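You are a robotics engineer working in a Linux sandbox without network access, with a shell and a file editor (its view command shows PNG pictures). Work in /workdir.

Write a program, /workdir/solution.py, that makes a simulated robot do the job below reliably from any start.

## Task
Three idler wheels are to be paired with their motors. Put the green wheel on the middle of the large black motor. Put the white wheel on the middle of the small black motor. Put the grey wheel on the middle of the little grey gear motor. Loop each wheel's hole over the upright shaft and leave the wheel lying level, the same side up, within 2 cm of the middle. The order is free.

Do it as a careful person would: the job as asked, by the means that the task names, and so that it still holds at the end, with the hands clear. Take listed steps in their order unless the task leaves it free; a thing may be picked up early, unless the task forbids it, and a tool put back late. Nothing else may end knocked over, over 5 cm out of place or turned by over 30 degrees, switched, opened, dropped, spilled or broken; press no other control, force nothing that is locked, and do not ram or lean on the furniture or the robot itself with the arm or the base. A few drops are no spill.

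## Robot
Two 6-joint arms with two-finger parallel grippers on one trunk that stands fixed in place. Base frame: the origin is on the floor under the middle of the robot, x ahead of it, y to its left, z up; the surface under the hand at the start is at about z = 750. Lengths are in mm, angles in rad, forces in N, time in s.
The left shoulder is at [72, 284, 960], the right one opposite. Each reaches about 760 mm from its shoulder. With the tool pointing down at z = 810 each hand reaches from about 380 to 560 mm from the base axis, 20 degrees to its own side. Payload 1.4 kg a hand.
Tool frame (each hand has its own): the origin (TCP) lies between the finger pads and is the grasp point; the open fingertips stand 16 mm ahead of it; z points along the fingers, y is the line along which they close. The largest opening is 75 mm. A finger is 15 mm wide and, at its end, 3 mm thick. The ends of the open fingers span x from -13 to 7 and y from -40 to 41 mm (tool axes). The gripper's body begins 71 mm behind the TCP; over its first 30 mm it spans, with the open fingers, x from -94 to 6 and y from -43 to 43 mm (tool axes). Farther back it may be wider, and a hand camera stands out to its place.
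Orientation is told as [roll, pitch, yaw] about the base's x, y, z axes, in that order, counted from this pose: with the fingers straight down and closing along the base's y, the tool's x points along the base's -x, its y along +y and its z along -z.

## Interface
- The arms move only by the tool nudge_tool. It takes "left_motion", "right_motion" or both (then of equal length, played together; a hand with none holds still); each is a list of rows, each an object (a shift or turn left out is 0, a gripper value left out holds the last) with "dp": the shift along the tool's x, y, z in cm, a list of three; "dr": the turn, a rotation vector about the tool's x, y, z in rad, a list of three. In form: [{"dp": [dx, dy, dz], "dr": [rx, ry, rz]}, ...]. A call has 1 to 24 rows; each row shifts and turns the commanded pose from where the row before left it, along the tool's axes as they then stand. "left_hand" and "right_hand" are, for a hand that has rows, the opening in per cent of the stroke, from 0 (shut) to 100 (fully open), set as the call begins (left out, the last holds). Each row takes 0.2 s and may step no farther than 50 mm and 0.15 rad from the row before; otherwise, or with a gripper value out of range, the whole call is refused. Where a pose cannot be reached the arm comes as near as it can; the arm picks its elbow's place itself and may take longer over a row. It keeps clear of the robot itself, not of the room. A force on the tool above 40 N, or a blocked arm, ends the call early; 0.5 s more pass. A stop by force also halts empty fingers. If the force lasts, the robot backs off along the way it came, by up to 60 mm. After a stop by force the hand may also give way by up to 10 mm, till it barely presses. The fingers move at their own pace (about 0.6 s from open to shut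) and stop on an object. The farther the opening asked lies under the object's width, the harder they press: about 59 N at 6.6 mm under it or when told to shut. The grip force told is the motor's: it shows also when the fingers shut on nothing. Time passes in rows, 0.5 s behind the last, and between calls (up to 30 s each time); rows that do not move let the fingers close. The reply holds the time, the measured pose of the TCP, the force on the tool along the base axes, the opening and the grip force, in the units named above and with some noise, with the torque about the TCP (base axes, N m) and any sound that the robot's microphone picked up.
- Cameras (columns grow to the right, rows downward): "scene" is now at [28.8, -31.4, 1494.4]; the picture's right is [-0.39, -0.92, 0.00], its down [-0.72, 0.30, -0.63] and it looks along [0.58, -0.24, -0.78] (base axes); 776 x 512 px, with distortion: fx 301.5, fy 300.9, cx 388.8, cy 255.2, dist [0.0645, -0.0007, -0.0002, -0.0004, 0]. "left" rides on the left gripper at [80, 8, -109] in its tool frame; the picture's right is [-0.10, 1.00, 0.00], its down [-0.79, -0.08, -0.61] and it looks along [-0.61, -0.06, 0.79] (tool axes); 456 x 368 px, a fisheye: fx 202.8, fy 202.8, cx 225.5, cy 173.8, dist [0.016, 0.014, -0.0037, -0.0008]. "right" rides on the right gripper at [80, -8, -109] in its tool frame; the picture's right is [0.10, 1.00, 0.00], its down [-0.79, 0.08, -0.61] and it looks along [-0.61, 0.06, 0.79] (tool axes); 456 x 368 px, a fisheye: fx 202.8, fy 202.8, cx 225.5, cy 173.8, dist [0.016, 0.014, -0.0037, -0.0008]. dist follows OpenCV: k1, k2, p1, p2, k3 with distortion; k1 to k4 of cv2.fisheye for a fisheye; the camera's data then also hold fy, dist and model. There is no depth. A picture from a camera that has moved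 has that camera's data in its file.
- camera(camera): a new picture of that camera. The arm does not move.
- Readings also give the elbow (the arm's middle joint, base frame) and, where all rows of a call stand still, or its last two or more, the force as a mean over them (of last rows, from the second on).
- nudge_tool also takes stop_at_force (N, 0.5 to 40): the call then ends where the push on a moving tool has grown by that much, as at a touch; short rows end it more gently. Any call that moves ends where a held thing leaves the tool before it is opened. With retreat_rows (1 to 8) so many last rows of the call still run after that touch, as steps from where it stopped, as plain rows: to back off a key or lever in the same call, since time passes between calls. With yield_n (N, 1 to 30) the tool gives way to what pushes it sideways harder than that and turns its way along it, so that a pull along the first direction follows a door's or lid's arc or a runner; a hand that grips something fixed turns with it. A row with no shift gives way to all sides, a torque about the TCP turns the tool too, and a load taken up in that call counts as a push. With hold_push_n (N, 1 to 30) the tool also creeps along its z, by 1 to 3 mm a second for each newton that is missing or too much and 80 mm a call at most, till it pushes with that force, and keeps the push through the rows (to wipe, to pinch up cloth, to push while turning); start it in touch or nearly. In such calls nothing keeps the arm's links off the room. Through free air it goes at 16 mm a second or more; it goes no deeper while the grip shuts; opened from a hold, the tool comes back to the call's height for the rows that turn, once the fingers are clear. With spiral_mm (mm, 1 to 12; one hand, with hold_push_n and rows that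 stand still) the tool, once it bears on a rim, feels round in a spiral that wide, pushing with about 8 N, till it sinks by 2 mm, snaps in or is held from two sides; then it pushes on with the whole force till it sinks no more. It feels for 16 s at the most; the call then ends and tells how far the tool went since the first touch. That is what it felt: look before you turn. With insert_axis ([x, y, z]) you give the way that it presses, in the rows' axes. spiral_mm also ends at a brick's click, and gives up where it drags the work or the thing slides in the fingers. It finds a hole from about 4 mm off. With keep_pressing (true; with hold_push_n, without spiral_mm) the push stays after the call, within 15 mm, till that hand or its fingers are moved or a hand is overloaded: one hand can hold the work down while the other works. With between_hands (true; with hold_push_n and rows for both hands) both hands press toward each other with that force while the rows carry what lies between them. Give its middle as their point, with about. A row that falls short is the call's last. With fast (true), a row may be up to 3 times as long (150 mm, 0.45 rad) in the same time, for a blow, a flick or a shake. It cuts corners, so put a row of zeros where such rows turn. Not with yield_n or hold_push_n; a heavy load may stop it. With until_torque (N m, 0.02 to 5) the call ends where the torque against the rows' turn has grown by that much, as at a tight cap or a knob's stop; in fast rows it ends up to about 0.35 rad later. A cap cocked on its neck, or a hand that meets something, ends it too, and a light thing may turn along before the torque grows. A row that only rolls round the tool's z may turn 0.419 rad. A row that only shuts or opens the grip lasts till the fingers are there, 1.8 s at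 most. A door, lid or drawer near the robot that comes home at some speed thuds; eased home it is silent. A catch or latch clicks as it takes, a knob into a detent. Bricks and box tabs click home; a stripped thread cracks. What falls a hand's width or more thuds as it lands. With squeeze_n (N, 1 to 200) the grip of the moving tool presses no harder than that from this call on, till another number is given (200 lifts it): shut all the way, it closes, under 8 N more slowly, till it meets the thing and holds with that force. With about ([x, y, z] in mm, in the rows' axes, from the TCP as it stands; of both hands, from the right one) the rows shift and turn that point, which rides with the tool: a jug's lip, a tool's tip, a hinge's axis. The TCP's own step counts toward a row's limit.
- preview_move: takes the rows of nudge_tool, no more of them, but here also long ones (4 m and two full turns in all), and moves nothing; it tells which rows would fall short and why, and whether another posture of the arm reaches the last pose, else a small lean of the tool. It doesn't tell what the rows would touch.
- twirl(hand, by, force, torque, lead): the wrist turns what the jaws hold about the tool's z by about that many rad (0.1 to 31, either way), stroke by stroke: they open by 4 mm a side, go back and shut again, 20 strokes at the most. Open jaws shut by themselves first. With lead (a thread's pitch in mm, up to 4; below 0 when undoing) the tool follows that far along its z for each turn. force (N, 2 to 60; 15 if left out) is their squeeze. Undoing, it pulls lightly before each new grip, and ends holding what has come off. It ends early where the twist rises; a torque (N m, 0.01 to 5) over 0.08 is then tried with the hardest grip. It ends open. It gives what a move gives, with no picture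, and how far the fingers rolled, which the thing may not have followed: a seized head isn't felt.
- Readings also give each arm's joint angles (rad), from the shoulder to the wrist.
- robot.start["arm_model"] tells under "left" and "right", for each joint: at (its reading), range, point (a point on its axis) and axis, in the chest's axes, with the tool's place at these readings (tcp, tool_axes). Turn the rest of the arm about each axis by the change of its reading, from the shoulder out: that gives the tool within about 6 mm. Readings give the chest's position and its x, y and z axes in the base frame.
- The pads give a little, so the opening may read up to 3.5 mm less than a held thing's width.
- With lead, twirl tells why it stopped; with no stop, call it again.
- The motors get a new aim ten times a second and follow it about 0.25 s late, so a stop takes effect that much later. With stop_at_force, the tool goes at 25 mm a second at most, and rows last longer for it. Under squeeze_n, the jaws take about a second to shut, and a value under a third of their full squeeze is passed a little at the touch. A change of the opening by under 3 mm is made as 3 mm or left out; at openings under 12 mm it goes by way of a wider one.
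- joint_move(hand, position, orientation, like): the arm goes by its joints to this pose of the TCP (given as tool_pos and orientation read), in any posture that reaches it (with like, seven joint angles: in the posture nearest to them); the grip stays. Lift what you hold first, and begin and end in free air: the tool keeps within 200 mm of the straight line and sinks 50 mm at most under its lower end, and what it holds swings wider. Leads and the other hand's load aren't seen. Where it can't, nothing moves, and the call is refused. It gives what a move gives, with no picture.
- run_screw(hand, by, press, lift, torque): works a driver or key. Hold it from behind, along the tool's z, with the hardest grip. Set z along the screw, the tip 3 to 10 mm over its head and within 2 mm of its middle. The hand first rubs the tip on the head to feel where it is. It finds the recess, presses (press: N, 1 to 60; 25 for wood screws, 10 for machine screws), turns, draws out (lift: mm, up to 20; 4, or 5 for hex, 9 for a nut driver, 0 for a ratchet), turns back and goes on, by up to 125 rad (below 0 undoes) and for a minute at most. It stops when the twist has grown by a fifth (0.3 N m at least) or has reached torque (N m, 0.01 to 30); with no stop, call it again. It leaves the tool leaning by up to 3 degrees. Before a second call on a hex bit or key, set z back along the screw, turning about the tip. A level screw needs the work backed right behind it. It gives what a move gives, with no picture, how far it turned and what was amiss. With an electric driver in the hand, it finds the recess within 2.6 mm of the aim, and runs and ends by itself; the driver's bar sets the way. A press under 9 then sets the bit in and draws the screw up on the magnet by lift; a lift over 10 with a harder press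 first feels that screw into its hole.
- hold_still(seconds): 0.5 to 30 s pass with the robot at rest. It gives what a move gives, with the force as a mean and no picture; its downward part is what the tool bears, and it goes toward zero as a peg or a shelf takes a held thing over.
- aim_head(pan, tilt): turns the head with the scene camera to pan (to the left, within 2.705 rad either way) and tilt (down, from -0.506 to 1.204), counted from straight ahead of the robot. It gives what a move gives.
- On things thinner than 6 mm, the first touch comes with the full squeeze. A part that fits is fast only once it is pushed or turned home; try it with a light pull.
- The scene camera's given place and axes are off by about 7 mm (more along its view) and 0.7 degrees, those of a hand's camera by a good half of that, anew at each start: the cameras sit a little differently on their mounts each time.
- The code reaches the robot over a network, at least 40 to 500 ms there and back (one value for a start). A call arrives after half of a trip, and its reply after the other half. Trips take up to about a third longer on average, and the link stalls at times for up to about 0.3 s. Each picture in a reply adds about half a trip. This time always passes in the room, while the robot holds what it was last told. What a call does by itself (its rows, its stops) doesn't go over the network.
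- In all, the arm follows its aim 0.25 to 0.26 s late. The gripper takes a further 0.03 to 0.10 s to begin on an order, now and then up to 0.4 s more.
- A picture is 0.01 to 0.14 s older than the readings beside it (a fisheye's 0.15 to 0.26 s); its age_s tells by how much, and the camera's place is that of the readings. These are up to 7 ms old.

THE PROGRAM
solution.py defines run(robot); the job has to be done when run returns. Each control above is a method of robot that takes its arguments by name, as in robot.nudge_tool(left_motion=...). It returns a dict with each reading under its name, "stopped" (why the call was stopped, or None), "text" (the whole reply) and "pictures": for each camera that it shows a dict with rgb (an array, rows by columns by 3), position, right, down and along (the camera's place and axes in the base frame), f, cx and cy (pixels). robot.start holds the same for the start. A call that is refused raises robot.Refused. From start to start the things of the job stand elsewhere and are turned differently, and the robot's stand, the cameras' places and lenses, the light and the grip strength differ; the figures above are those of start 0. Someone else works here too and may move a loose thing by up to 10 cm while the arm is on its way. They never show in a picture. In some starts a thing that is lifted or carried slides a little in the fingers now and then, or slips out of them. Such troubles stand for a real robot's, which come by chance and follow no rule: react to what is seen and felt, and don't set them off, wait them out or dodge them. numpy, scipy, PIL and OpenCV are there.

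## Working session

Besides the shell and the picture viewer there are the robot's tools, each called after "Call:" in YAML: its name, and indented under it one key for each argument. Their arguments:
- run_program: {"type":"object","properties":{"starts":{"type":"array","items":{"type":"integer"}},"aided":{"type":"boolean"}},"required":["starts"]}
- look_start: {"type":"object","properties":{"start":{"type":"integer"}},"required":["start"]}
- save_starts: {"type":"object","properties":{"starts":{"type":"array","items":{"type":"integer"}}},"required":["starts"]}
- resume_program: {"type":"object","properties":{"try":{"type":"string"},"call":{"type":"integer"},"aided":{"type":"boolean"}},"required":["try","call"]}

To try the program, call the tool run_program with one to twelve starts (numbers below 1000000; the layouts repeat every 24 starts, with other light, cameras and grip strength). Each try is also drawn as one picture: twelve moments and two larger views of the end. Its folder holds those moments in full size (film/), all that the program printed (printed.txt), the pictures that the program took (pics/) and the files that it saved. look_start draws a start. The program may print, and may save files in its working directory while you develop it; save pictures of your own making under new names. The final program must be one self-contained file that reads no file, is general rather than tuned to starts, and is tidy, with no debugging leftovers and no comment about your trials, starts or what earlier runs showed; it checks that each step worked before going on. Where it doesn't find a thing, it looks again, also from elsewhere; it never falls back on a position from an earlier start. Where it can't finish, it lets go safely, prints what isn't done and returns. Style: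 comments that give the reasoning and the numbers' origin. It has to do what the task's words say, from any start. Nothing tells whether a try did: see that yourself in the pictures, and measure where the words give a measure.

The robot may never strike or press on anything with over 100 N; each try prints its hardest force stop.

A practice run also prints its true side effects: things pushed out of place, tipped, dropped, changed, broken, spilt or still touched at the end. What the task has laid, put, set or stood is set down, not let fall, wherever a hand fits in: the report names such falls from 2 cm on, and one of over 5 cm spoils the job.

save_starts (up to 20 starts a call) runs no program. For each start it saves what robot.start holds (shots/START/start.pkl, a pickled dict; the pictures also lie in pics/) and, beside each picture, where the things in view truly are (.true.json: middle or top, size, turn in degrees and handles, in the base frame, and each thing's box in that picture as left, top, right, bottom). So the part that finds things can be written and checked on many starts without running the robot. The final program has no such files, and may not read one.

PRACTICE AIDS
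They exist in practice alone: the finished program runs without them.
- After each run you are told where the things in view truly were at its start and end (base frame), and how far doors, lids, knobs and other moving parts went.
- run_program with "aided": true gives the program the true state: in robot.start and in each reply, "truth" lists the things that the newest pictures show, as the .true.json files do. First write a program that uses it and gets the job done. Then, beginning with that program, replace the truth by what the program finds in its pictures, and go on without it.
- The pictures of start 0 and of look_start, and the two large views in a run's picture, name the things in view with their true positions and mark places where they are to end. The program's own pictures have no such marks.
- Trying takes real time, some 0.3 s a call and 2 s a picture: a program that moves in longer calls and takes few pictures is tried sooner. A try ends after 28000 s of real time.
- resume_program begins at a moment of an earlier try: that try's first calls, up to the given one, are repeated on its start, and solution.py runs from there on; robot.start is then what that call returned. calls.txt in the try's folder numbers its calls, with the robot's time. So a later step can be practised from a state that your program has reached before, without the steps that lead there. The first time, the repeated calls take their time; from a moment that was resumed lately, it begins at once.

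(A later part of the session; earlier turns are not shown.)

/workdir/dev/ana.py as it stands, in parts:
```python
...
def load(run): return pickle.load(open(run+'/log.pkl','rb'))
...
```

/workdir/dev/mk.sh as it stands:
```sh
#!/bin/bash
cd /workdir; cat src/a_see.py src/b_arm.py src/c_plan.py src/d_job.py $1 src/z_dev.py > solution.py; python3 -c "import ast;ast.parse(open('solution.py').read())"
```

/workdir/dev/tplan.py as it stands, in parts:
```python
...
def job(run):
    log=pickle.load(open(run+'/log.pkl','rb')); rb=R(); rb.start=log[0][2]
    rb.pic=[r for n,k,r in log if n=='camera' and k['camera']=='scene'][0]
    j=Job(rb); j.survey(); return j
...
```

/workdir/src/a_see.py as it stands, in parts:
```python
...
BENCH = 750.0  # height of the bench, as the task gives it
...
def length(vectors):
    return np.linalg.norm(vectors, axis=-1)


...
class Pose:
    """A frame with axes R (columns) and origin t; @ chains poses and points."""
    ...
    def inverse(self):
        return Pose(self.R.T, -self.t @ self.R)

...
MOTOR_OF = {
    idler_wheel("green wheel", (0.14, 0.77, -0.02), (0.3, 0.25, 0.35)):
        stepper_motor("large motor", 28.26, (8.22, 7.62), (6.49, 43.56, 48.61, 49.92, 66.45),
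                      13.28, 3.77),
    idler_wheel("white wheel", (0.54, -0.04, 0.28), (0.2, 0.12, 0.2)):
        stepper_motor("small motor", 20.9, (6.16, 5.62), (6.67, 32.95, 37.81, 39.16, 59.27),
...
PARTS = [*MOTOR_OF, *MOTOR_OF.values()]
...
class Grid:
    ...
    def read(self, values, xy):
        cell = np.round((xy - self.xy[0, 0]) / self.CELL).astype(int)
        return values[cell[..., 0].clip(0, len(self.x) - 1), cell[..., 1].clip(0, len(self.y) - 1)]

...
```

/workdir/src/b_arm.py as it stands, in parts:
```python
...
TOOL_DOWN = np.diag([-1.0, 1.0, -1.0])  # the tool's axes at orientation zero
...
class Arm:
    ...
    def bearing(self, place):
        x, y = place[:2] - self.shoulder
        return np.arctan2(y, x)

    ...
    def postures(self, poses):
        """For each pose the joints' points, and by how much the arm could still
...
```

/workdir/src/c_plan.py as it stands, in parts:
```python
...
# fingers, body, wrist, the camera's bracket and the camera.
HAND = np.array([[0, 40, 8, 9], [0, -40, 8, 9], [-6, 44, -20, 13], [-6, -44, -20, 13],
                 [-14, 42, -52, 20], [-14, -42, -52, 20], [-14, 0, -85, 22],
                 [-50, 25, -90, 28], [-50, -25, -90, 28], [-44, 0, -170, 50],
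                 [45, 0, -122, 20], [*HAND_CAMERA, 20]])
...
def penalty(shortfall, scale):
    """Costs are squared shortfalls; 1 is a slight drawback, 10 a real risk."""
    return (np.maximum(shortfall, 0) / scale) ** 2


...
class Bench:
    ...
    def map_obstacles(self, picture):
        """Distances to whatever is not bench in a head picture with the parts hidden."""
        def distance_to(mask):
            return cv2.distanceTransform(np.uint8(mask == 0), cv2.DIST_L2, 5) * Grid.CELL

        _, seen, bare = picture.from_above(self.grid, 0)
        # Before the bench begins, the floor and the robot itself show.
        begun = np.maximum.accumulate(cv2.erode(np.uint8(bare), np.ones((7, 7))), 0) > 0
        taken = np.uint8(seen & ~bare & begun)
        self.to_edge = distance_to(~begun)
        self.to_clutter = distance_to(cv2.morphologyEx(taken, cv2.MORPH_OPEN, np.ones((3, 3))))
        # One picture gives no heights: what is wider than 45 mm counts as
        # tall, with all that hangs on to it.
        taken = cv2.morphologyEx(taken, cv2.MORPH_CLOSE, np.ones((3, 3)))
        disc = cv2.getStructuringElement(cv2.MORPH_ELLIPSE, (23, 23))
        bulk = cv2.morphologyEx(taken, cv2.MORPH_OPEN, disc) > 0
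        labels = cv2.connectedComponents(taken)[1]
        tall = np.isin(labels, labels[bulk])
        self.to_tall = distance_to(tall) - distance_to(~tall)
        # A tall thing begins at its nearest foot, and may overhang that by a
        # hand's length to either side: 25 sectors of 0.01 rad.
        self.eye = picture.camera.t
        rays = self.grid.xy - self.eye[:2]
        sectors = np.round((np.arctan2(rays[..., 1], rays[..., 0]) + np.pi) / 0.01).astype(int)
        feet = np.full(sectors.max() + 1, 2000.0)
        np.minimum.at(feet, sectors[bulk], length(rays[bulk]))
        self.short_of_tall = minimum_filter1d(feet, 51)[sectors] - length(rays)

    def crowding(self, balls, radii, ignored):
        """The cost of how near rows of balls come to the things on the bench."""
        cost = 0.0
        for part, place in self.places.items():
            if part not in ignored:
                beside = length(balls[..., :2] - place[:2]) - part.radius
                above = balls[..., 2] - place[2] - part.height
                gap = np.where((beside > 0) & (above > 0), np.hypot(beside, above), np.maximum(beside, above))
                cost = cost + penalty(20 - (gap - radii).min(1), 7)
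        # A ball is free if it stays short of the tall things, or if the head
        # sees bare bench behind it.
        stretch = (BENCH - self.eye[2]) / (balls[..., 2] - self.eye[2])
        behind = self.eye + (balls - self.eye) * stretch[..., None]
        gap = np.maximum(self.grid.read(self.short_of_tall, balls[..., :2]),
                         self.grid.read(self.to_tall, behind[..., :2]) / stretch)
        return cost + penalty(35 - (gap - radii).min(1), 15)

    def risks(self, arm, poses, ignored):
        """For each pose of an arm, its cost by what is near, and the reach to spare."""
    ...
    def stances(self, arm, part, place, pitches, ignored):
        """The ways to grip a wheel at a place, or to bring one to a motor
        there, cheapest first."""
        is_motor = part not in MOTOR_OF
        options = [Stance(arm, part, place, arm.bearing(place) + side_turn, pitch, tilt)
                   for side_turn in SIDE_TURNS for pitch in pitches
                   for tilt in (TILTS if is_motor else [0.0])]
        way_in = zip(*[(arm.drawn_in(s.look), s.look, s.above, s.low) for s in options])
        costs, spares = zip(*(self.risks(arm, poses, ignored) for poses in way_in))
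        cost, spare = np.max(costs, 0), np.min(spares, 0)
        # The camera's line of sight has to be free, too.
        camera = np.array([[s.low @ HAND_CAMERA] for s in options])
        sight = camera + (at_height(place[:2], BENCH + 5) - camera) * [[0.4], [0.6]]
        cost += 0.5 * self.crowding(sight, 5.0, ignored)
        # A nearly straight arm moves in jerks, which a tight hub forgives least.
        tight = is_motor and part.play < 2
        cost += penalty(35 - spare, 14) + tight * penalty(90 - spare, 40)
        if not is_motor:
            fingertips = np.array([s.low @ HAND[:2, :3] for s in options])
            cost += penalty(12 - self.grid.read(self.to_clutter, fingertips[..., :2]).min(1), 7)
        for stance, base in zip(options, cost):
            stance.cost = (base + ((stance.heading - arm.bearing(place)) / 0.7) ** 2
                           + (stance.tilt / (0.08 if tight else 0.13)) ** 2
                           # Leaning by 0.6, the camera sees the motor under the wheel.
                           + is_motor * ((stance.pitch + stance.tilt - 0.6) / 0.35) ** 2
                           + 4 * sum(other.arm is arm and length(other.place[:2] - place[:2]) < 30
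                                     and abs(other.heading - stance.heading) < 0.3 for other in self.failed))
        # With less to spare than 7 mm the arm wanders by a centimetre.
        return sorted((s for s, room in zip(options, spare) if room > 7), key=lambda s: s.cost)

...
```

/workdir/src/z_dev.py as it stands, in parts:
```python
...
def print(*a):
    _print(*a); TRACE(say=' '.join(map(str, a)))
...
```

```bash
cd /workdir && cat src/d_job.py src/z_dev.py
```

```text
# ------------------------------------------------------------------- the job

# A part in full view scores 0.4 or more in Picture.find, other things 0.2 at most.
FOUND = 0.25
MOVED = 140  # how far off a moved thing may show: 10 cm and the cameras' errors
HEAD_VIEWS = ((0.0, 0.9), (0.45, 0.85), (-0.45, 0.85))  # pan and tilt
SQUEEZE = 45.0  # N; holds a wheel firmly against a push on its hole


class Job:
    def __init__(self, robot):
        self.robot, self.bench = robot, Bench()
        self.arms = [Arm(robot, "left"), Arm(robot, "right")]
        # The wheel that is held, the stance it was taken at, and its pose in the tool's frame.
        self.wheel = self.taken_at = self.grip = None

    # -- finding the parts

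    def head_picture(self):
        return Picture(self.robot.camera(camera="scene")["pictures"]["scene"])

    def loose_parts(self):
        return [part for part in PARTS if part not in self.bench.finished]

    def spot(self, picture, parts):
        """Poses of those parts that a picture shows; no two may share a place."""
        finds = [(score, part, seen.pose) for part in parts
                 for score, seen in picture.find(part, self.bench.reach) if score > FOUND]
        poses = {}
        for _, part, pose in sorted(finds, key=lambda find: -find[0]):
            others = [p.t for p in poses.values()] + [self.bench.places[p] for p in self.bench.finished]
            if part not in poses and all(length((pose.t - other)[:2]) > 35 for other in others):
                poses[part] = pose
        return poses

    def note(self, part, pose):
        self.bench.places[part] = at_height(pose.t[:2], BENCH)

    def survey(self):
        """Map the bench with the head; look further for what it does not show."""
        for arm in self.arms:
            arm.park()
        self.robot.aim_head(pan=HEAD_VIEWS[0][0], tilt=HEAD_VIEWS[0][1])
        self.robot.hold_still(seconds=0.5)
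        picture = self.head_picture()
        self.check_finished(picture)
        poses = self.spot(picture, self.loose_parts())
        for part, pose in poses.items():
            self.note(part, pose)
        for part, place in self.bench.places.items():
            picture.hide(part, poses.get(part, Pose(np.eye(3), place)))
        self.bench.map_obstacles(picture)
        views = self.further_views()
        while missing := [part for part in PARTS if part not in self.bench.places]:
            if (picture := next(views, None)) is None:
                break
            for part, pose in self.spot(picture, missing).items():
                self.note(part, pose)
        for arm in self.arms:
            arm.park()

    def further_views(self):
        for pan, tilt in HEAD_VIEWS[1:] + HEAD_VIEWS[:1]:
            self.robot.aim_head(pan=pan, tilt=tilt)
            self.robot.hold_still(seconds=0.5)
            yield self.head_picture()
        for arm in self.arms:
            for bearing in (0.2, -0.3, -0.8):  # from its own side across the middle
                arm.travel(arm.from_shoulder((bearing * np.sign(arm.shoulder[1]), SWING_RADIUS, BENCH + 200),
                                             grip_pose(0.25).R))
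                yield arm.look()
            arm.park()

    def check_finished(self, picture):
        """Follow the finished pairs, and reopen one that has come apart."""
        for wheel, motor in MOTOR_OF.items():
            if wheel not in self.bench.finished:
                continue
            places = self.bench.places
            seen = [s.pose.t for score, s in picture.find(wheel, self.bench.reach, motor.seat) if score > FOUND / 2]
            if any(length((place - places[wheel])[:2]) < 20 for place in seen):
                continue
            bare = any(score > FOUND for score, _ in picture.find(motor, self.bench.reach))
            if bare:
                print(f"The {wheel.name} is no longer on the {motor.name}.")
                self.bench.finished -= {wheel, motor}
                del places[wheel], places[motor]
            elif seen:
                places[wheel], places[motor] = seen[0], at_height(seen[0][:2], BENCH)

    def find_near(self, picture, part, stance):
        """The part's pose in a hand picture, if it still stands at the stance."""
        found = picture.find(part, Grid(stance.place, MOVED, MOVED))
        for score, seen in found:
            # The cameras disagree by less than 45; where the head saw it, half the score will do.
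            if length((seen.pose.t - stance.place)[:2]) < 45 and score > max(FOUND, found[0][0]) / 2:
                return seen.pose
        if found and found[0][0] > FOUND:
            print(f"The {part.name} has been moved.")
            self.note(part, found[0][1].pose)
        else:
            self.bench.failed.append(stance)
            del self.bench.places[part]
        return None

    def track(self, picture, part, pose, reach, **doubts):
        seen = picture.follow(part, pose, reach, **doubts)
        if seen.quality < 0.5:
            raise OutOfSight(part)
        return seen.pose

    def others_moved(self, ignored):
        """Look with the head whether the parts round about still stand as mapped."""
        moved, places = False, self.bench.places
        for part, pose in self.spot(self.head_picture(), [p for p in self.loose_parts() if p in places]).items():
            if part is not ignored and 30 < length((pose.t - places[part])[:2]) < MOVED:
                print(f"The {part.name} has been moved.")
                self.note(part, pose)
                moved = True
        return moved

    # -- taking a wheel

    def pick(self, wheel, stance):
        arm = stance.arm
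        arm.travel(stance.look)
        pose = self.find_near(arm.look(), wheel, stance)
        if pose is None or self.others_moved(wheel):
            raise Setback(f"the bench has changed on the way to the {wheel.name}")

        def gripping(height):
            return heading_frame(pose.t, stance.heading, pose.up) @ stance.grip.shifted(height * UP)

        # Short steps at the end: the arm follows each only to a few millimetres.
        for attempt, (height, step) in enumerate([(50, 25), (20, 12), (6, 8)] + [(0, 5)] * 6):
            arm.move(gripping(height), step)
            pose = self.track(arm.look(), wheel, pose, 14)
            ahead, aside, above = (arm.tool.t - gripping(0).t) @ turn(stance.heading * UP)
            TRACE(pick=[ahead, aside, above])
            # The pads are 15 mm wide, the rim 12 high, the jaws 19 wider than the wheel.
            if abs(ahead) < (3 if attempt < 6 else 4.5) and abs(aside) < 4.5 and above < 2.5:
                break
        else:
            self.bench.failed.append(stance)
            raise Setback(f"the fingers did not get round the {wheel.name}")
        arm.set_fingers(0, squeeze_n=SQUEEZE)
        self.wheel, self.taken_at, self.grip = wheel, stance, arm.tool.inverse() @ pose
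        del self.bench.places[wheel]
        try:
            self.look_at_load(arm, 14)
        except Setback:
            self.bench.failed.append(stance)
            raise

    def look_at_load(self, arm, reach=8):
        """A hand picture with the held wheel measured anew, as it may slide, and hidden."""
        if not arm.holds_wheel:
            raise Setback(f"the {self.wheel.name} is not in the fingers")
        picture = arm.look()
        pose = self.track(picture, self.wheel, arm.tool @ self.grip, reach, tilt_doubt=0.15)
        self.grip = arm.tool.inverse() @ pose
        TRACE(grip=self.grip.t, up=self.grip.up * 100, gap=arm.gap)
        picture.hide(self.wheel, pose)
        return picture

    def holding_at(self, stance, place, up):
        """The tool's pose that has the held wheel's hole at a place, lying as planned."""
        forward = np.cross([0, 1, 0], self.grip.up)
        forward /= length(forward)
        held = Pose(np.c_[forward, np.cross(self.grip.up, forward), self.grip.up], self.grip.t)
        tilt = Pose(turn([0, -stance.tilt, 0]), [0, 0, 0])
        return heading_frame(place, stance.heading, up) @ tilt @ held.inverse()

    # -- putting it on its motor

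    def carry_to(self, motor, stance):
        """Bring the wheel before its motor, wherever that now stands;
        returns the stance and the motor's pose."""
        arm = stance.arm
        for _ in range(4):
            arm.travel(stance.look)
            pose = self.find_near(self.look_at_load(arm, 14), motor, stance)
            if pose is not None and not self.others_moved(motor):
                return stance, pose
            if motor not in self.bench.places:
                arm.withdraw()
                for picture in (self.head_picture(), self.look_at_load(arm, 14)):
                    if motor not in self.bench.places and (poses := self.spot(picture, [motor])):
                        self.note(motor, poses[motor])
            if motor not in self.bench.places:
                break
            options = self.bench.stances(arm, motor, self.bench.places[motor], [self.taken_at.pitch], {motor})
            stance = next((s for s in options if s.cost < 12 and s.in_reach), None)
            if stance is None:
                break
        raise Setback(f"the {motor.name} is not to be reached with this grip")

    def thread(self, motor, stance, pose):
        """Lower the wheel over the shaft onto its seat; returns the motor's pose."""
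        arm, shaft = stance.arm, motor.height - motor.seat
        for height, step in ((45, 20), (28, 10)):
            arm.move(self.holding_at(stance, pose @ [motor.shaft_x, 0, motor.height + height], pose.up), step)
            pose = self.track(self.look_at_load(arm), motor, pose, 14)
        side = turn(stance.heading * UP)[:, 1]
        # A tilted wheel meets the motor's edge before its hole is down.
        down_at = 1.0 + 0.55 * motor.radius * stance.tilt
        pressed, tries, waits = 0.0, 0, 0
        for _ in range(90):
            way = pose @ [motor.shaft_x, 0, motor.seat] - (arm.tool @ self.grip).t
            left = -way @ pose.up
            aside = way + left * pose.up
            over = left - shaft
            touching = abs(over) < 2 or left < down_at + 4
            pressed = max(pressed + left, 0) if touching else 0.0
            TRACE(tries=tries, over=over, left=left, aside=aside @ turn(stance.heading * UP), pressed=pressed)
            if left < down_at or (over < -2 and pressed > 6.5):
                return pose
            if pressed > 6.5:
                tries += 1
                if tries == 8:
                    break
                arm.rise(arm.tool.t[2] + 26)
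                pressed, waits = -1e3, 0
            else:
                shift = 0.7 * aside * (not touching)
                if over > 9:
                    down = min(over - 5, 7)
                    if over < 24 and abs(aside @ side) > 0.45 * motor.play and waits < 8:
                        down, waits = 0.5, waits + 1
                        shift += 0.4 * np.sign(aside @ side) * side
                elif over > 2 and length(aside) > 0.7 * motor.play:
                    down = 1.5
                elif over > -2:
                    down = max(over, 0) + 3.5
                else:
                    down = min(left + 1, 10)
                arm.move(arm.tool.shifted(shift - down * pose.up), 5)
                pressed += down - left
            pose = self.track(self.look_at_load(arm), motor, pose, 8, tilt_doubt=0.05 if over > 22 else 0.01,
                              yaw_doubt=0.3 if over > 22 else 0.03)
        self.bench.failed.append(stance)
        raise Setback(f"the {self.wheel.name} did not go over the shaft")

    def let_go(self, arm):
        arm.set_fingers(100)
        self.wheel = None

    def place(self, wheel, stance):
        motor, arm = MOTOR_OF[wheel], stance.arm
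        for last_try in (False, False, True):
            stance, pose = self.carry_to(motor, stance)
            try:
                pose = self.thread(motor, stance, pose)
                break
            except OutOfSight as reason:
                if last_try or reason.part is not motor:
                    raise
                print(f"The {motor.name} is no longer where it stood.")
        self.let_go(arm)
        arm.rise(arm.tool.t[2] + 35)
        seat = pose.shifted(pose.R @ [motor.shaft_x, 0, motor.seat])
        lying = self.track(arm.look(), wheel, seat, 14, tilt_doubt=0.15)
        TRACE(lying=seat.inverse() @ lying.t, tilt=angle_between(lying.up, seat.up))
        if length(lying.t - seat.t) > 12 or angle_between(lying.up, seat.up) > 0.15:
            raise Setback(f"the {wheel.name} does not lie level on the {motor.name}")
        self.bench.finished |= {wheel, motor}
        self.bench.places[wheel] = self.bench.places[motor] + pose.R @ [motor.shaft_x, 0, 0] + motor.seat * UP
        print(f"The {wheel.name} lies on the {motor.name}.")

    # -- the whole

    def lay_down(self, arm):
        """Set the held wheel on bare bench, by feel."""
        stance = self.bench.free_spot(arm, self.wheel, self.taken_at.pitch) or self.taken_at
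        arm.travel(stance.look)
        arm.move(self.holding_at(stance, stance.frame @ [0, 0, 30], UP), 15)
        arm.send([{}] * 20, hold_push_n=3, insert_axis=(-UP @ arm.tool.R).tolist())
        self.note(self.wheel, stance.frame)
        self.let_go(arm)

    def free_hands(self):
        for arm in self.arms:
            if self.wheel and arm.holds_wheel:
                self.lay_down(arm)
            elif arm.gap < 70:
                arm.rise(BENCH + 95)
                self.let_go(arm)

    def next_plan(self):
        """The wheel that is easiest now, with its two stances."""
        ready = [wheel for wheel, motor in MOTOR_OF.items() if wheel not in self.bench.finished
                 and wheel in self.bench.places and motor in self.bench.places]
        plans = [plan for wheel in ready for plan in self.bench.plans(self.arms, wheel)]
        for cost, wheel, pick, put in sorted(plans, key=lambda plan: plan[0]):
            if cost < 60 and pick.in_reach and (put is None or put.in_reach):
                return wheel, pick, put
        return None

    def do_one(self):
        """Look the bench over and move one wheel; False when none is left to move."""
        self.free_hands()
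        self.survey()
        plan = self.next_plan()
        if plan is None:
            return False
        wheel, pick, put = plan
        TRACE(wheel=wheel.name, arm=pick.arm.side, pitch=pick.pitch, turns=[s.heading - s.arm.bearing(s.place) for s in (pick, put or pick)], tilt=put.tilt if put else -1, cost=[pick.cost, (put or pick).cost], r=[length(s.place[:2] - s.arm.shoulder) for s in (pick, put or pick)])
        self.pick(wheel, pick)
        if put:
            self.place(wheel, put)
        return True

    def clear_away(self):
        self.free_hands()
        for arm in self.arms:
            arm.park()
        return False


def run(robot):
    job = Job(robot)
    # Three rounds and a last look do the job; the others are for setbacks.
    for step, tries in ((job.do_one, 14), (job.clear_away, 3)):
        for _ in range(tries):
            try:
                if not step():
                    break
            except (Setback, robot.Refused) as reason:
                print(f"Setback: {reason}.")
    for wheel, motor in MOTOR_OF.items():
        if wheel not in job.bench.finished:
            print(f"Not done: the {wheel.name} is not on the {motor.name}.")


# ---- development wrapper
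import pickle, traceback
LOG = []
def TRACE(**k):
    LOG.append(('trace', k, {}))
    with open('trace.txt', 'a') as f:
        f.write(f'{len(LOG)} ' + ' '.join(f'{n}={v if isinstance(v, str) else np.round(v, 2)}' for n, v in k.items()) + '\n')
_print = print
def print(*a):
    _print(*a); TRACE(say=' '.join(map(str, a)))
class Spy:
    def __init__(s, r): s._r = r; s.start = r.start; s.Refused = r.Refused; LOG.append(('start', {}, r.start))
    def __getattr__(s, n):
        def f(**k):
            r = getattr(s._r, n)(**k); LOG.append((n, k, r)); return r
        return f
_run = run
def run(robot):
    try: _run(Spy(robot))
    except Exception: _print(traceback.format_exc()[-900:])
    finally: pickle.dump(LOG, open('log.pkl', 'wb'))
```

```bash
cd /workdir && cat dev/tplan.py && cat dev/gstat.py && cat dev/thr.py && ls runs | tail -30
```

```text
import sys; sys.path.insert(0,'dev')
from tfind import *
for f in 'b_arm','c_plan','d_job': exec(open(f'src/{f}.py').read())
class R:
    def aim_head(s,**k): pass
    def hold_still(s,**k): pass
    def camera(s,camera): return s.pic
Arm.park=lambda s:None
ims=[]
def job(run):
    log=pickle.load(open(run+'/log.pkl','rb')); rb=R(); rb.start=log[0][2]
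    rb.pic=[r for n,k,r in log if n=='camera' and k['camera']=='scene'][0]
    j=Job(rb); j.survey(); return j
if __name__=='__main__':
  for run in sys.argv[1:]:
    t0=time.time(); j=job(run); b=j.bench
    im=np.dstack([np.clip(b.to_tall*3,0,255),np.clip(b.to_clutter*10,0,255),np.clip(b.short_of_tall*3,0,255)]).astype(np.uint8)
    for p,x in b.places.items(): cv2.circle(im,(int((x[1]+900)/2),int((x[0]-160)/2)),int(p.radius/2),(0,0,0),1)
    ims.append(cv2.resize(im[::-1,::-1],None,fx=.7,fy=.7))
    for w in MOTOR_OF:
        pl=sorted(b.plans(j.arms,w),key=lambda p:p[0])
        if not pl: print(run,w.name,'NONE'); continue
        c,_,pick,put=pl[0]; relay=put is None; put=put or pick
        print(run[5:],w.name[:5],pick.arm.side[0],'p',round(pick.pitch,2),'turns',np.round([s.heading-s.arm.bearing(s.place) for s in(pick,put)],2),'t',put.tilt,'c',np.round([pick.cost,put.cost],1),'r',np.round([length(s.place[:2]-s.arm.shoulder) for s in(pick,put)]),'RELAY'*relay)
    print(round(time.time()-t0,1),'s')
  if len(ims)%2: ims.append(ims[0]*0)
  cv2.imwrite('dev/m0.png',np.vstack([np.hstack(ims[i:i+2]) for i in range(0,len(ims),2)])[:,:,::-1])
import sys; sys.path.insert(0,'dev')
from ana import *
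for run in sys.argv[1:]:
    log=load(run); T=[x for x in threads(run) if x[1]=='grey wheel']
    if not T: continue
    pl=[k for n,k,r in log if n=='trace' and k.get('wheel')=='grey wheel'][-1]
    d=np.array([np.r_[k['aside'][:2],k['left']]-true for i,w,s,k,true,pic in T if -1<k['over']<12])
    out=''
    for a,b in zip(T,T[1:]):
        if a[3]['over']>2 and b[3]['over']<2:
            k=b[3]; nxt=[x for x in T if x[0]>b[0]][:2]
            ok=k['over']<-2 or any(x[3]['over']<-2 for x in nxt)
            out+=f" [{a[3]['over']:.0f}:{a[3]['aside'][0]:.1f},{a[3]['aside'][1]:.1f}>{k['over']:.1f}:{k['aside'][0]:.1f},{k['aside'][1]:.1f}{' IN' if ok else ''}]"
    print(run[5:].replace('_start',' '),f"p{pl['pitch']:.2f} t{pl['tilt']} r{pl['r'][1]:.0f} tu{pl['turns'][1]:.1f}",'bias',np.round(np.nanmean(d,0),1),out[:230])
import sys; sys.path.insert(0,'dev')
from ana import *
run=sys.argv[1]; a,b=int(sys.argv[2]),int(sys.argv[3]); log=load(run)
prev=None
for i,w,side,k,true,pic in threads(run):
    if a<=i<=b:
        m=max(x for x in range(i) if log[x][0]=='nudge_tool'); r=log[m][2]
        j=np.array(r[side+'_joint angles']); R=Rotation.from_euler('xyz',r[side+'_orientation']).as_matrix()@TOOL_DOWN
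        hd=np.arctan2(-R[0,1],R[1,1]); cmd=sum(np.array(x.get('dp',[0,0,0]))*10 for x in log[m][1][side+'_motion']); cmd=(R@cmd)@turn(hd*UP)
        dj='' if prev is None else ' dj'+''.join(f'{x:4.0f}' for x in (j-prev)[[0,1,3,4,5]]*1000); prev=j
        g=[t['centre'][:2] for t in pic.get('truth',[]) if t['name']=='small gear motor']
        print(f"{i} c{cmd[0]:5.1f}{cmd[1]:5.1f}{cmd[2]:5.1f} > ov{k['over']:5.1f} as{k['aside'][0]:5.1f}{k['aside'][1]:5.1f} tr{true[0]:3.0f}{true[1]:3.0f}{dj}",*(np.array(g[0],int) if g else []))
009_start8
010_start8
011_start20
012_start0
012_start14
012_start3
012_start7
013_start3
014_start25
014_start26
014_start28
014_start29
014_start30
014_start31
014_start32
014_start33
014_start38
014_start51
015_start34
015_start35
015_start36
015_start37
015_start39
015_start40
015_start41
015_start42
015_start43
015_start45
015_start46
015_start47
```

```bash
cd /workdir && python3 dev/tplan.py runs/015_start35
```

```text
015_start35 green r p 0.64 turns [0. 0.] t 0.0 c [0. 0.] r [613. 379.] 
015_start35 white l p 0.8 turns [0. 0.] t 0.26 c [0.4 6.4] r [334. 706.] 
015_start35 grey  l p 0.72 turns [0.5 0. ] t 0.0 c [1.1 0.1] r [532. 565.] 
6.7 s
```

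View /workdir/dev/m0.png

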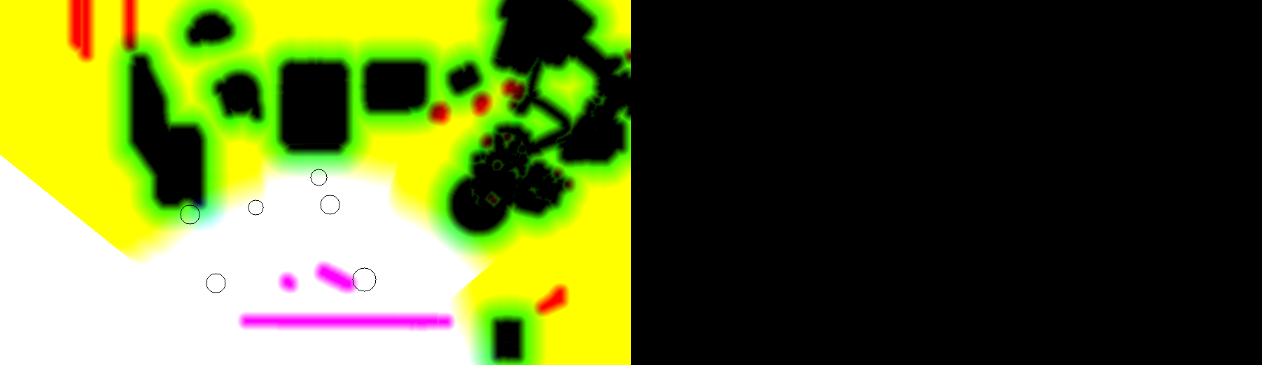

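```bash
cd /workdir && ls runs/015_start35 runs/015_start35/pics | head -30
```

```text
runs/015_start35:
calls.txt
film
film.png
log.pkl
pics
printed.txt
solution.py
trace.txt

runs/015_start35/pics:
000_left.json
000_left.png
000_right.json
000_right.png
000_scene.json
000_scene.png
009_scene.json
009_scene.png
016_right.json
016_right.png
017_scene.json
017_scene.png
019_right.json
019_right.png
031_scene.json
031_scene.png
038_left.json
038_left.png
039_scene.json
```

```bash
cd /workdir && python3 -c "
import cv2
im=cv2.imread('runs/015_start35/pics/009_scene.png')
cv2.imwrite('dev/m1.png',cv2.resize(im[100:380,100:560],None,fx=2.5,fy=2.5,interpolation=cv2.INTER_CUBIC))"
```

```text
(no output)
```

View /workdir/dev/m1.png

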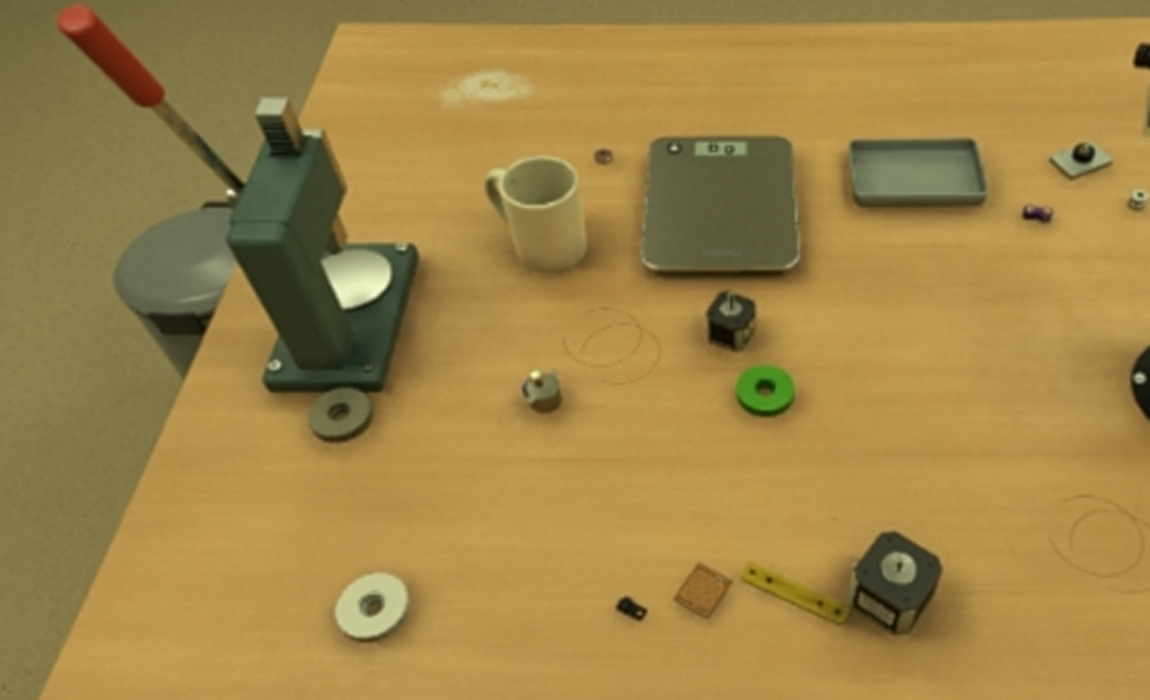

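```bash
cd /workdir && python3 - <<'E'
import re
p='src/c_plan.py'; s=open(p).read()
s=s.replace('''        bulk = cv2.morphologyEx(taken, cv2.MORPH_OPEN, disc) > 0
        labels = cv2.connectedComponents(taken)[1]
        tall = np.isin(labels, labels[bulk])
''','''        bulk = cv2.morphologyEx(taken, cv2.MORPH_OPEN, disc)
        labels = cv2.connectedComponents(taken)[1]
        tall = np.isin(labels, labels[bulk > 0])
        bulk = tall & (cv2.dilate(bulk, disc) > 0)  # with the corners that the disc has cut off
''')
s=s.replace('''        return cost + penalty(35 - (gap - radii).min(1), 15)
''','''        gap = (gap - radii).min(1)
        return cost + penalty(35 - gap, 15) + penalty(15 - gap, 5)
''')
open(p,'w').write(s)
E
python3 dev/tplan.py runs/015_start35 runs/015_start34 runs/015_start36 runs/015_start37 runs/014_start25 runs/014_start26 runs/013_start3 runs/012_start0 runs/012_start14
```

```text
015_start35 green r p 0.64 turns [0. 0.] t 0.0 c [0. 0.] r [613. 379.] 
015_start35 white l p 0.8 turns [0. 0.] t 0.26 c [0.4 6.4] r [334. 706.] 
015_start35 grey  l p 0.72 turns [0.5 0. ] t 0.0 c [10.3  0.1] r [532. 565.] 
7.4 s
015_start34 green r p 0.56 turns [0.   0.25] t 0.0 c [0.  0.2] r [576. 279.] 
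015_start34 white l p 0.72 turns [0. 0.] t 0.0 c [0.  0.1] r [369. 616.] 
015_start34 grey  l p 0.8 turns [0.  0.5] t 0.08 c [ 0.4 11.5] r [490. 665.] 
6.4 s
015_start36 green r p 0.64 turns [-0.25  0.  ] t 0.0 c [0.2 0. ] r [474. 345.] 
015_start36 white r p 0.8 turns [0.25 0.  ] t 0.26 c [ 0.6 32.5] r [476. 703.] 
015_start36 grey  r p 0.72 turns [0.25 0.  ] t 0.0 c [0.1 0.8] r [571. 604.] 
6.5 sTraceback (most recent call last):
  File "/workdir/dev/tplan.py", line 16, in <module>
    t0=time.time(); j=job(run); b=j.bench
                      ~~~^^^^^
  File "/workdir/dev/tplan.py", line 13, in job
    j=Job(rb); j.survey(); return j
               ~~~~~~~~^^
  File "<string>", line 57, in survey
  File "<string>", line 71, in further_views
  File "<string>", line 163, in travel
  File "<string>", line 133, in move
  File "<string>", line 127, in send
AttributeError: 'R' object has no attribute 'nudge_tool'
```

```bash
cd /workdir && cat > dev/tcost.py <<'E'
import sys; sys.path.insert(0,'dev')
from tplan import *
run,name,side=sys.argv[1:4]; pitch=float(sys.argv[4])
j=job(run); b=j.bench
part=[p for p in PARTS if p.name.startswith(name)][0]; arm=j.arms[side=='r']
place=b.places[part]; print(place, arm.bearing(place))
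for st in b.stances(arm,part,place,[pitch],{part})[:int(sys.argv[5])]:
    out=f'turn {st.heading-arm.bearing(place):.2f} tilt {st.tilt} cost {st.cost:.1f} '
    for nm,pose in (('look',st.look),('above',st.above),('low',st.low)):
        joints,spare=arm.postures([pose]); hand=pose@HAND[:,:3]
        balls=np.r_[hand,[joints[0,3],.7*joints[0,3]+.3*joints[0,2]]]; radii=np.r_[HAND[:,3],45,45]
        stretch=(BENCH-b.eye[2])/(balls[...,2]-b.eye[2]); behind=b.eye+(balls-b.eye)*stretch[...,None]
        g1=b.grid.read(b.short_of_tall,balls[:,:2])-radii; g2=b.grid.read(b.to_tall,behind[:,:2])/stretch-radii
        g=np.maximum(g1,g2); i=g.argmin()
        out+=f'| {nm} ball {i} g1 {g1[i]:.0f} g2 {g2[i]:.0f} z {balls[i,2]-BENCH:.0f} sp {spare[0]:.0f}'
    print(out)
E
python3 dev/tcost.py runs/015_start35 grey\ w l 0.72 8; python3 dev/tcost.py runs/015_start36 small r 0.8 6;  python3 dev/tcost.py runs/015_start34 gear l 0.8 6
```

```text
[588.43 358.35 750.  ] 0.10976933301516924
turn 0.50 tilt 0.0 cost 10.3 | look ball 1 g1 53 g2 -31 z 122 sp 135| above ball 1 g1 3 g2 -25 z 49 sp 115| low ball 1 g1 3 g2 -7 z 12 sp 118
turn 0.25 tilt 0.0 cost 14.1 | look ball 0 g1 45 g2 2 z 122 sp 156| above ball 0 g1 -4 g2 0 z 49 sp 128| low ball 7 g1 7 g2 -35 z 119 sp 131
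turn 0.75 tilt 0.0 cost 28.6 | look ball 1 g1 40 g2 -29 z 122 sp 102| above ball 1 g1 -7 g2 -31 z 49 sp 93| low ball 1 g1 -7 g2 -13 z 12 sp 97
turn 0.00 tilt 0.0 cost 36.1 | look ball 0 g1 30 g2 11 z 122 sp 163| above ball 0 g1 -14 g2 -11 z 49 sp 132| low ball 7 g1 -1 g2 -25 z 119 sp 136
turn 1.00 tilt 0.0 cost 54.1 | look ball 1 g1 26 g2 -29 z 122 sp 60| above ball 1 g1 -16 g2 -37 z 49 sp 64| low ball 1 g1 -16 g2 -12 z 12 sp 69
turn -0.25 tilt 0.0 cost 63.3 | look ball 0 g1 13 g2 21 z 122 sp 156| above ball 0 g1 -22 g2 -20 z 49 sp 128| low ball 7 g1 -9 g2 -18 z 119 sp 131
turn 1.25 tilt 0.0 cost 83.4 | look ball 1 g1 11 g2 -34 z 122 sp 13| above ball 1 g1 -24 g2 -41 z 49 sp 30| low ball 3 g1 -20 g2 -36 z 37 sp 34
turn -0.50 tilt 0.0 cost 88.8 | look ball 0 g1 -1 g2 31 z 122 sp 135| above ball 0 g1 -27 g2 -28 z 49 sp 115| low ball 4 g1 -24 g2 -13 z 66 sp 118
[ 739.51 -119.1   750.  ] 0.2601818872985399
turn 0.00 tilt 0.26 cost 32.5 | look ball 7 g1 10 g2 15 z 213 sp 100| above ball 9 g1 -38 g2 -7 z 221 sp 30| low ball 12 g1 16 g2 15 z 210 sp 32
turn -0.25 tilt 0.26 cost 57.5 | look ball 8 g1 -6 g2 18 z 213 sp 90| above ball 8 g1 -68 g2 -16 z 187 sp 24| low ball 8 g1 -68 g2 20 z 142 sp 26
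turn 0.00 tilt 0.16 cost 80.1 | look ball 7 g1 -2 g2 -9 z 219 sp 72| above ball 9 g1 -48 g2 -23 z 234 sp 10| low ball 8 g1 -94 g2 1 z 148 sp 14
turn 0.25 tilt 0.26 cost 92.2 | look ball 9 g1 -13 g2 -34 z 247 sp 90| above ball 7 g1 -47 g2 -27 z 187 sp 24| low ball 12 g1 -5 g2 -10 z 212 sp 26
[703.78 132.29 750.  ] -0.25465781874941296
turn 0.50 tilt 0.08 cost 11.5 | look ball 0 g1 45 g2 47 z 122 sp 51| above ball 4 g1 8 g2 23 z 124 sp 12| low ball 7 g1 42 g2 -4 z 136 sp 15
turn 0.25 tilt 0.08 cost 11.6 | look ball 0 g1 32 g2 51 z 122 sp 76| above ball 7 g1 10 g2 -5 z 176 sp 27| low ball 7 g1 10 g2 5 z 136 sp 31
turn 0.50 tilt 0.16 cost 14.3 | look ball 0 g1 51 g2 53 z 122 sp 72| above ball 4 g1 15 g2 27 z 121 sp 27| low ball 1 g1 45 g2 31 z 35 sp 30
turn 0.25 tilt 0.16 cost 14.6 | look ball 0 g1 38 g2 56 z 122 sp 99| above ball 7 g1 18 g2 4 z 172 sp 44| low ball 7 g1 18 g2 11 z 132 sp 46
turn 0.25 tilt 0.0 cost 21.2 | look ball 7 g1 44 g2 -21 z 226 sp 52| above ball 7 g1 1 g2 -18 z 179 sp 10| low ball 7 g1 1 g2 2 z 139 sp 14
turn 0.00 tilt 0.16 cost 27.1 | look ball 4 g1 45 g2 33 z 168 sp 109| above ball 7 g1 -4 g2 -9 z 172 sp 50| low ball 7 g1 -4 g2 18 z 132 sp 52
```

```bash
cd /workdir && python3 - <<'E'
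p='src/c_plan.py'; s=open(p).read()
s=s.replace('''        # A ball is free if it stays short of the tall things, or if the head
        # sees bare bench behind it.
        stretch = (BENCH - self.eye[2]) / (balls[..., 2] - self.eye[2])
        behind = self.eye + (balls - self.eye) * stretch[..., None]
        gap = np.maximum(self.grid.read(self.short_of_tall, balls[..., :2]),
                         self.grid.read(self.to_tall, behind[..., :2]) / stretch)
        gap = (gap - radii).min(1)
        return cost + penalty(35 - gap, 15) + penalty(15 - gap, 5)
''','''        # A ball is free if it stays short of the tall things, if the head sees
        # bare bench behind it, or if it is over bare bench and too low for an overhang.
        stretch = (BENCH - self.eye[2]) / (balls[..., 2] - self.eye[2])
        behind = self.eye + (balls - self.eye) * stretch[..., None]
        overhang = np.maximum(balls[..., 2] - BENCH - 50, 0)
        gap = np.max([self.grid.read(self.short_of_tall, balls[..., :2]),
                      self.grid.read(self.to_tall, behind[..., :2]) / stretch,
                      self.grid.read(self.to_tall, balls[..., :2]) - overhang], 0)
        return cost + penalty(35 - (gap - radii).min(1), 15)
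''')
s=s.replace("HAND = np.array([[0, 40, 8, 9], [0, -40, 8, 9],","HAND = np.array([[-4, 40, 10, 11], [-4, -40, 10, 11],")
s=s.replace('''            fingertips = np.array([s.low @ HAND[:2, :3] for s in options])
            cost += penalty(12 - self.grid.read(self.to_clutter, fingertips[..., :2]).min(1), 7)
''','''            # On a small thing a fingertip may slip off or shove it, on a big one not.
            fingertips = np.array([s.low @ HAND[:2, :3] for s in options])[..., :2]
            cost += penalty(14 - self.grid.read(self.to_clutter, fingertips).min(1), 7)
            cost += penalty(24 - self.grid.read(self.to_tall, fingertips).min(1), 4)
''')
open(p,'w').write(s)
p='dev/tplan.py'; s=open(p).read()
s=s.replace("Arm.park=lambda s:None","Arm.park=lambda s:None\nJob.further_views=lambda s:iter(())")
s=s.replace("        pl=sorted(","        if w not in b.places or MOTOR_OF[w] not in b.places: print(run,w.name,'UNSEEN'); continue\n        pl=sorted(")
open(p,'w').write(s)
p='dev/tcost.py'; s=open(p).read()
s=s.replace("g=np.maximum(g1,g2)","g3=b.grid.read(b.to_tall,balls[:,:2])-np.maximum(balls[:,2]-BENCH-50,0)-radii; g=np.max([g1,g2,g3],0)").replace("z {balls","g3 {g3[i]:.0f} z {balls")
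open(p,'w').write(s)
E
python3 dev/tcost.py runs/015_start35 grey\ w l 0.72 5; python3 dev/tplan.py runs/015_start3[4-7] runs/014_start25 runs/014_start26 runs/013_start3 runs/012_start0 runs/012_start14
```

```text
[588.43 358.35 750.  ] 0.10976933301516924
turn 0.00 tilt 0.0 cost 5.8 | look ball 0 g1 25 g2 10 g3 1 z 123 sp 163| above ball 7 g1 -1 g2 -5 g3 -67 z 156 sp 132| low ball 7 g1 -1 g2 -25 g3 -30 z 119 sp 136
turn 0.25 tilt 0.0 cost 6.2 | look ball 0 g1 38 g2 -2 g3 11 z 123 sp 156| above ball 1 g1 7 g2 -24 g3 6 z 50 sp 128| low ball 1 g1 7 g2 -5 g3 7 z 13 sp 131
turn -0.25 tilt 0.0 cost 8.9 | look ball 0 g1 9 g2 19 g3 -10 z 123 sp 156| above ball 7 g1 -9 g2 -2 g3 -74 z 156 sp 128| low ball 7 g1 -9 g2 -18 g3 -37 z 119 sp 131
turn -0.50 tilt 0.0 cost 14.3 | look ball 0 g1 -6 g2 29 g3 -22 z 123 sp 135| above ball 2 g1 -28 g2 -11 g3 -7 z 74 sp 115| low ball 7 g1 -19 g2 -13 g3 -46 z 119 sp 118
turn 0.50 tilt 0.0 cost 22.7 | look ball 1 g1 48 g2 -36 g3 -25 z 123 sp 135| above ball 1 g1 -3 g2 -30 g3 -3 z 50 sp 115| low ball 1 g1 -3 g2 -15 g3 -3 z 13 sp 118
015_start34 green r p 0.56 turns [0.   0.25] t 0.0 c [0.  0.2] r [576. 279.] 
015_start34 white l p 0.72 turns [0. 0.] t 0.0 c [0.  0.1] r [369. 616.] 
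015_start34 grey  l p 0.8 turns [0.   0.25] t 0.08 c [0.4 8.1] r [490. 665.] 
7.2 s
015_start35 green r p 0.64 turns [0. 0.] t 0.0 c [0. 0.] r [613. 379.] 
015_start35 white l p 0.8 turns [0. 0.] t 0.26 c [0.4 6.4] r [334. 706.] 
015_start35 grey  l p 0.8 turns [0. 0.] t 0.0 c [4.3 0.3] r [532. 565.] 
6.2 s
015_start36 green r p 0.64 turns [-0.25  0.  ] t 0.0 c [0.3 0. ] r [474. 345.] 
015_start36 white r p 0.8 turns [0.25 0.  ] t 0.26 c [ 0.6 13.6] r [476. 703.] 
015_start36 grey  r p 0.72 turns [0.25 0.  ] t 0.0 c [0.1 0.8] r [571. 604.] 
6.3 s
015_start37 green l p 0.64 turns [ 0.  -0.5] t 0.0 c [0.  0.5] r [427. 487.] 
015_start37 white l p 0.4 turns [-1.  0.] t 0.0 c [2.6 0.3] r [206. 530.] 
runs/015_start37 grey wheel UNSEEN
5.0 s
014_start25 green r p 0.64 turns [0.5  0.25] t 0.0 c [1.4 0.4] r [524. 416.] 
014_start25 white r p 0.56 turns [0.25 0.  ] t 0.0 c [0.1 0. ] r [543. 548.] 
014_start25 grey  l p 0.8 turns [0. 0.] t 0.0 c [0.4 0.8] r [442. 617.] 
6.0 s
014_start26 green r p 0.32 turns [-0.5  0. ] t 0.0 c [5.3 0.6] r [404. 318.] 
014_start26 white r p 0.56 turns [0. 0.] t 0.0 c [0. 0.] r [415. 577.] 
014_start26 grey  l p 0.56 turns [0. 0.] t 0.0 c [0. 0.] r [389. 503.] 
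6.0 sTraceback (most recent call last):
  File "/workdir/dev/tplan.py", line 17, in <module>
    t0=time.time(); j=job(run); b=j.bench
                      ~~~^^^^^
  File "/workdir/dev/tplan.py", line 13, in job
    rb.pic=[r for n,k,r in log if n=='camera' and k['camera']=='scene'][0]
           ~~~~~~~~~~~~~~~~~~~~~~~~~~~~~~~~~~~~~~~~~~~~~~~~~~~~~~~~~~~~^^^
IndexError: list index out of range
```

```bash
cd /workdir && python3 dev/gstat.py runs/014* runs/015*; cat dev/ana.py; python3 - <<'E'
import sys; sys.path.insert(0,'dev')
from ana import *
import glob
D=[]
for run in sorted(glob.glob('runs/01[45]*')):
    log=load(run); st=log[0][2]; last={}; mount={}
    def tool(r,s): return Pose(Rotation.from_euler('xyz',r[s+'_orientation']).as_matrix()@TOOL_DOWN,r[s+'_tool_pos'])
    for s in('left','right'): mount[s]=tool(st,s).inverse()@np.array(st['pictures'][s]['position']); last[s]=st
    for n,k,r in log:
        if n=='nudge_tool':
            s='left' if 'left_motion' in k else 'right'; last[s]=r
        if n=='camera' and k['camera']!='scene':
            s=k['camera']; D.append(length(tool(last[s],s)@mount[s]-np.array(r['pictures'][s]['position'])))
D=np.array(D); print(len(D),np.percentile(D,[50,90,95,99]).round(2),np.sort(D)[-20:].round(1))
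E
```

```text
014 25 p0.72 t0.08 r617 tu-0.5 bias [5.9 1.1 0.2]  [2:-2.3,-0.2>0.8:-2.9,-0.2] [3:-0.4,-1.1>0.5:0.2,-1.1] [3:1.2,0.2>1.6:0.4,-0.1] [4:-1.2,-0.3>0.6:-0.3,-0.2] [7:-0.6,0.1>0.7:-2.6,-0.3] [8:0.7,-0.4>0.8:-2.6,-0.6] [6:0.2,-0.4>0.7:-1.8,-0.4] [2:-1.5,-1.3>1.4:-2.9,-1.2] [7:-0.4,0.2>
014 26 p0.56 t0.0 r502 tu0.0 bias [-0.4 -0.1 -0.3]  [8:0.2,0.6>-0.5:-1.6,0.4] [9:0.0,-0.1>-3.6:-0.5,-0.1 IN]
014 28 p0.80 t0.16 r686 tu0.0 bias [-1.   0.1 -0.1]  [3:0.5,0.5>-2.6:-0.0,0.3 IN]
014 29 p0.72 t0.0 r547 tu-0.5 bias [0.5 0.4 0.1]  [5:-0.2,0.0>1.0:-0.6,-0.2] [3:1.2,0.2>1.9:-1.8,-0.4 IN]
014 30 p0.64 t0.0 r549 tu0.0 bias [-0.3 -0.2  0.3]  [5:-0.4,0.1>-0.4:2.1,-0.2 IN]
014 31 p0.64 t0.0 r561 tu0.0 bias [0.1 0.1 0.1]  [6:0.6,0.2>-3.5:1.0,0.4 IN]
014 32 p0.80 t0.0 r605 tu0.8 bias [ 0.8 -0.1  0.6]  [7:-0.4,-0.0>-0.4:-0.7,-0.1 IN]
014 33 p0.64 t0.0 r560 tu0.0 bias [1.  0.4 0.3]  [2:1.0,0.5>1.1:0.5,0.5 IN]
014 38 p0.56 t0.0 r495 tu0.0 bias [-1.2 -0.  -0. ]  [8:-0.4,0.5>-3.0:1.1,0.4 IN]
014 51 p0.56 t0.0 r489 tu0.0 bias [-0.   0.6  0. ]  [3:0.7,0.5>1.7:-0.4,0.6 IN]
015 34 p0.80 t0.08 r665 tu0.2 bias [-1.2 -0.3  0.5]  [3:-0.8,-0.3>1.1:-1.8,-0.3 IN]
015 36 p0.72 t0.0 r604 tu0.0 bias [-0.3 -0.1 -0.3]  [4:-0.5,0.3>-0.3:-3.9,-0.8] [3:0.4,-0.8>1.9:0.7,-0.9] [3:0.4,1.1>0.8:-1.1,1.0] [7:-0.4,0.3>-2.3:-1.0,0.7 IN]
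015 37 p0.80 t0.0 r593 tu0.2 bias [0.8 0.4 0.3]  [12:-2.9,0.3>1.9:0.4,0.1 IN]
015 39 p0.72 t0.0 r596 tu0.0 bias [0.2 0.1 0.7]  [3:0.6,-0.2>-4.4:0.6,-0.1 IN]
015 40 p0.72 t0.0 r598 tu0.0 bias [0.7 0.6 0.4]  [4:0.1,-0.4>-0.5:-0.5,-0.2 IN]
015 41 p0.80 t0.0 r618 tu0.0 bias [ 1.5 -0.3  0.4]  [8:-0.2,0.4>0.9:-1.7,0.4] [6:1.0,-0.4>1.8:2.1,-0.5 IN]
015 42 p0.80 t0.08 r672 tu0.0 bias [ 0.3 -0.2  0.1]  [5:-1.7,-0.7>1.4:-1.2,-0.9] [9:-0.2,-0.2>1.1:-2.6,-0.3] [2:-0.6,-0.3>0.7:-2.8,-0.1] [3:-0.7,-0.2>1.6:-0.8,-0.2] [5:-1.4,0.0>0.3:0.7,-0.3 IN]
015 43 p0.72 t0.0 r576 tu-0.2 bias [0.6 0.  0.4]  [8:-0.3,-0.2>0.9:-1.7,-0.7] [5:-0.5,-0.3>0.7:-1.4,-0.7] [3:0.0,0.0>0.7:-1.6,-0.5] [4:-0.3,-0.0>-2.5:-0.0,-0.3 IN]
015 45 p0.72 t0.0 r573 tu0.0 bias [1.1 0.4 0.8]  [5:-0.4,-0.1>-3.2:-0.9,-0.1 IN]
015 46 p0.56 t0.0 r526 tu0.0 bias [-0.5  0.4 -0.2]  [7:-0.1,-0.6>-3.1:2.0,-0.7 IN]
015 47 p0.64 t0.0 r555 tu0.0 bias [-0.2 -0.6  0.2]  [8:0.1,-0.5>-2.0:1.5,-0.0 IN]
import sys; sys.path.insert(0,'dev')
from tfind import *
exec(open('src/b_arm.py').read())
MOT={w.name:m for w,m in MOTOR_OF.items()}
def load(run): return pickle.load(open(run+'/log.pkl','rb'))
def shaft_xy(tr,mname):
    T={t['name']:t for t in tr}
    for n,t in T.items():
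        if 'shaft' in n and n.split()[0]==mname.split()[0]: return np.array(t['pivot'][:2])
    t=[t for t in tr if NAME.get(t['name'])==mname]
    return (truepose(t[0])@[P[mname].shaft_x,0,0])[:2] if t else None
def threads(run):
    log=load(run); last=None; out=[]
    for i,(n,k,r) in enumerate(log):
        if 'left_tool_pos' in r: last=r
        if n=='camera': pic=r
        if n=='trace' and 'wheel' in k: w=k['wheel']; side=k['arm']
        if n=='trace' and 'over' in k:
            tr=pic.get('truth',[]); tw=[t for t in tr if NAME.get(t['name'])==w]; s=shaft_xy(tr,MOT[w].name)
            a=np.array(Rotation.from_euler('xyz',last[side+'_orientation']).as_matrix()[:,1]); hd=np.arctan2(-a[0],a[1])
            true=np.r_[(np.r_[s-tw[0]['centre'][:2],0]@turn(hd*UP))[:2],tw[0]['centre'][2]-756-MOT[w].seat] if tw and s is not None else np.full(3,np.nan)
            out.append((i,w,side,k,true,pic))
    return out
if __name__=='__main__':
  for run in sys.argv[1:]:
    g={}
    for i,w,side,k,true,pic in threads(run): g.setdefault((w,side,'hi' if k['over']>15 else 'lo'),[]).append(np.r_[k['aside'][:2],k['left']]-true)
    for key,v in g.items(): print(run[5:],key,len(v),np.nanmean(v,0),np.nanstd(v,0))
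1610 [0.61 1.18 1.31 1.55] [1.5 1.5 1.5 1.6 1.6 1.6 1.6 1.6 1.6 1.6 1.7 1.7 1.7 1.7 1.7 1.8 1.8 2.1 2.2 6.7]
```

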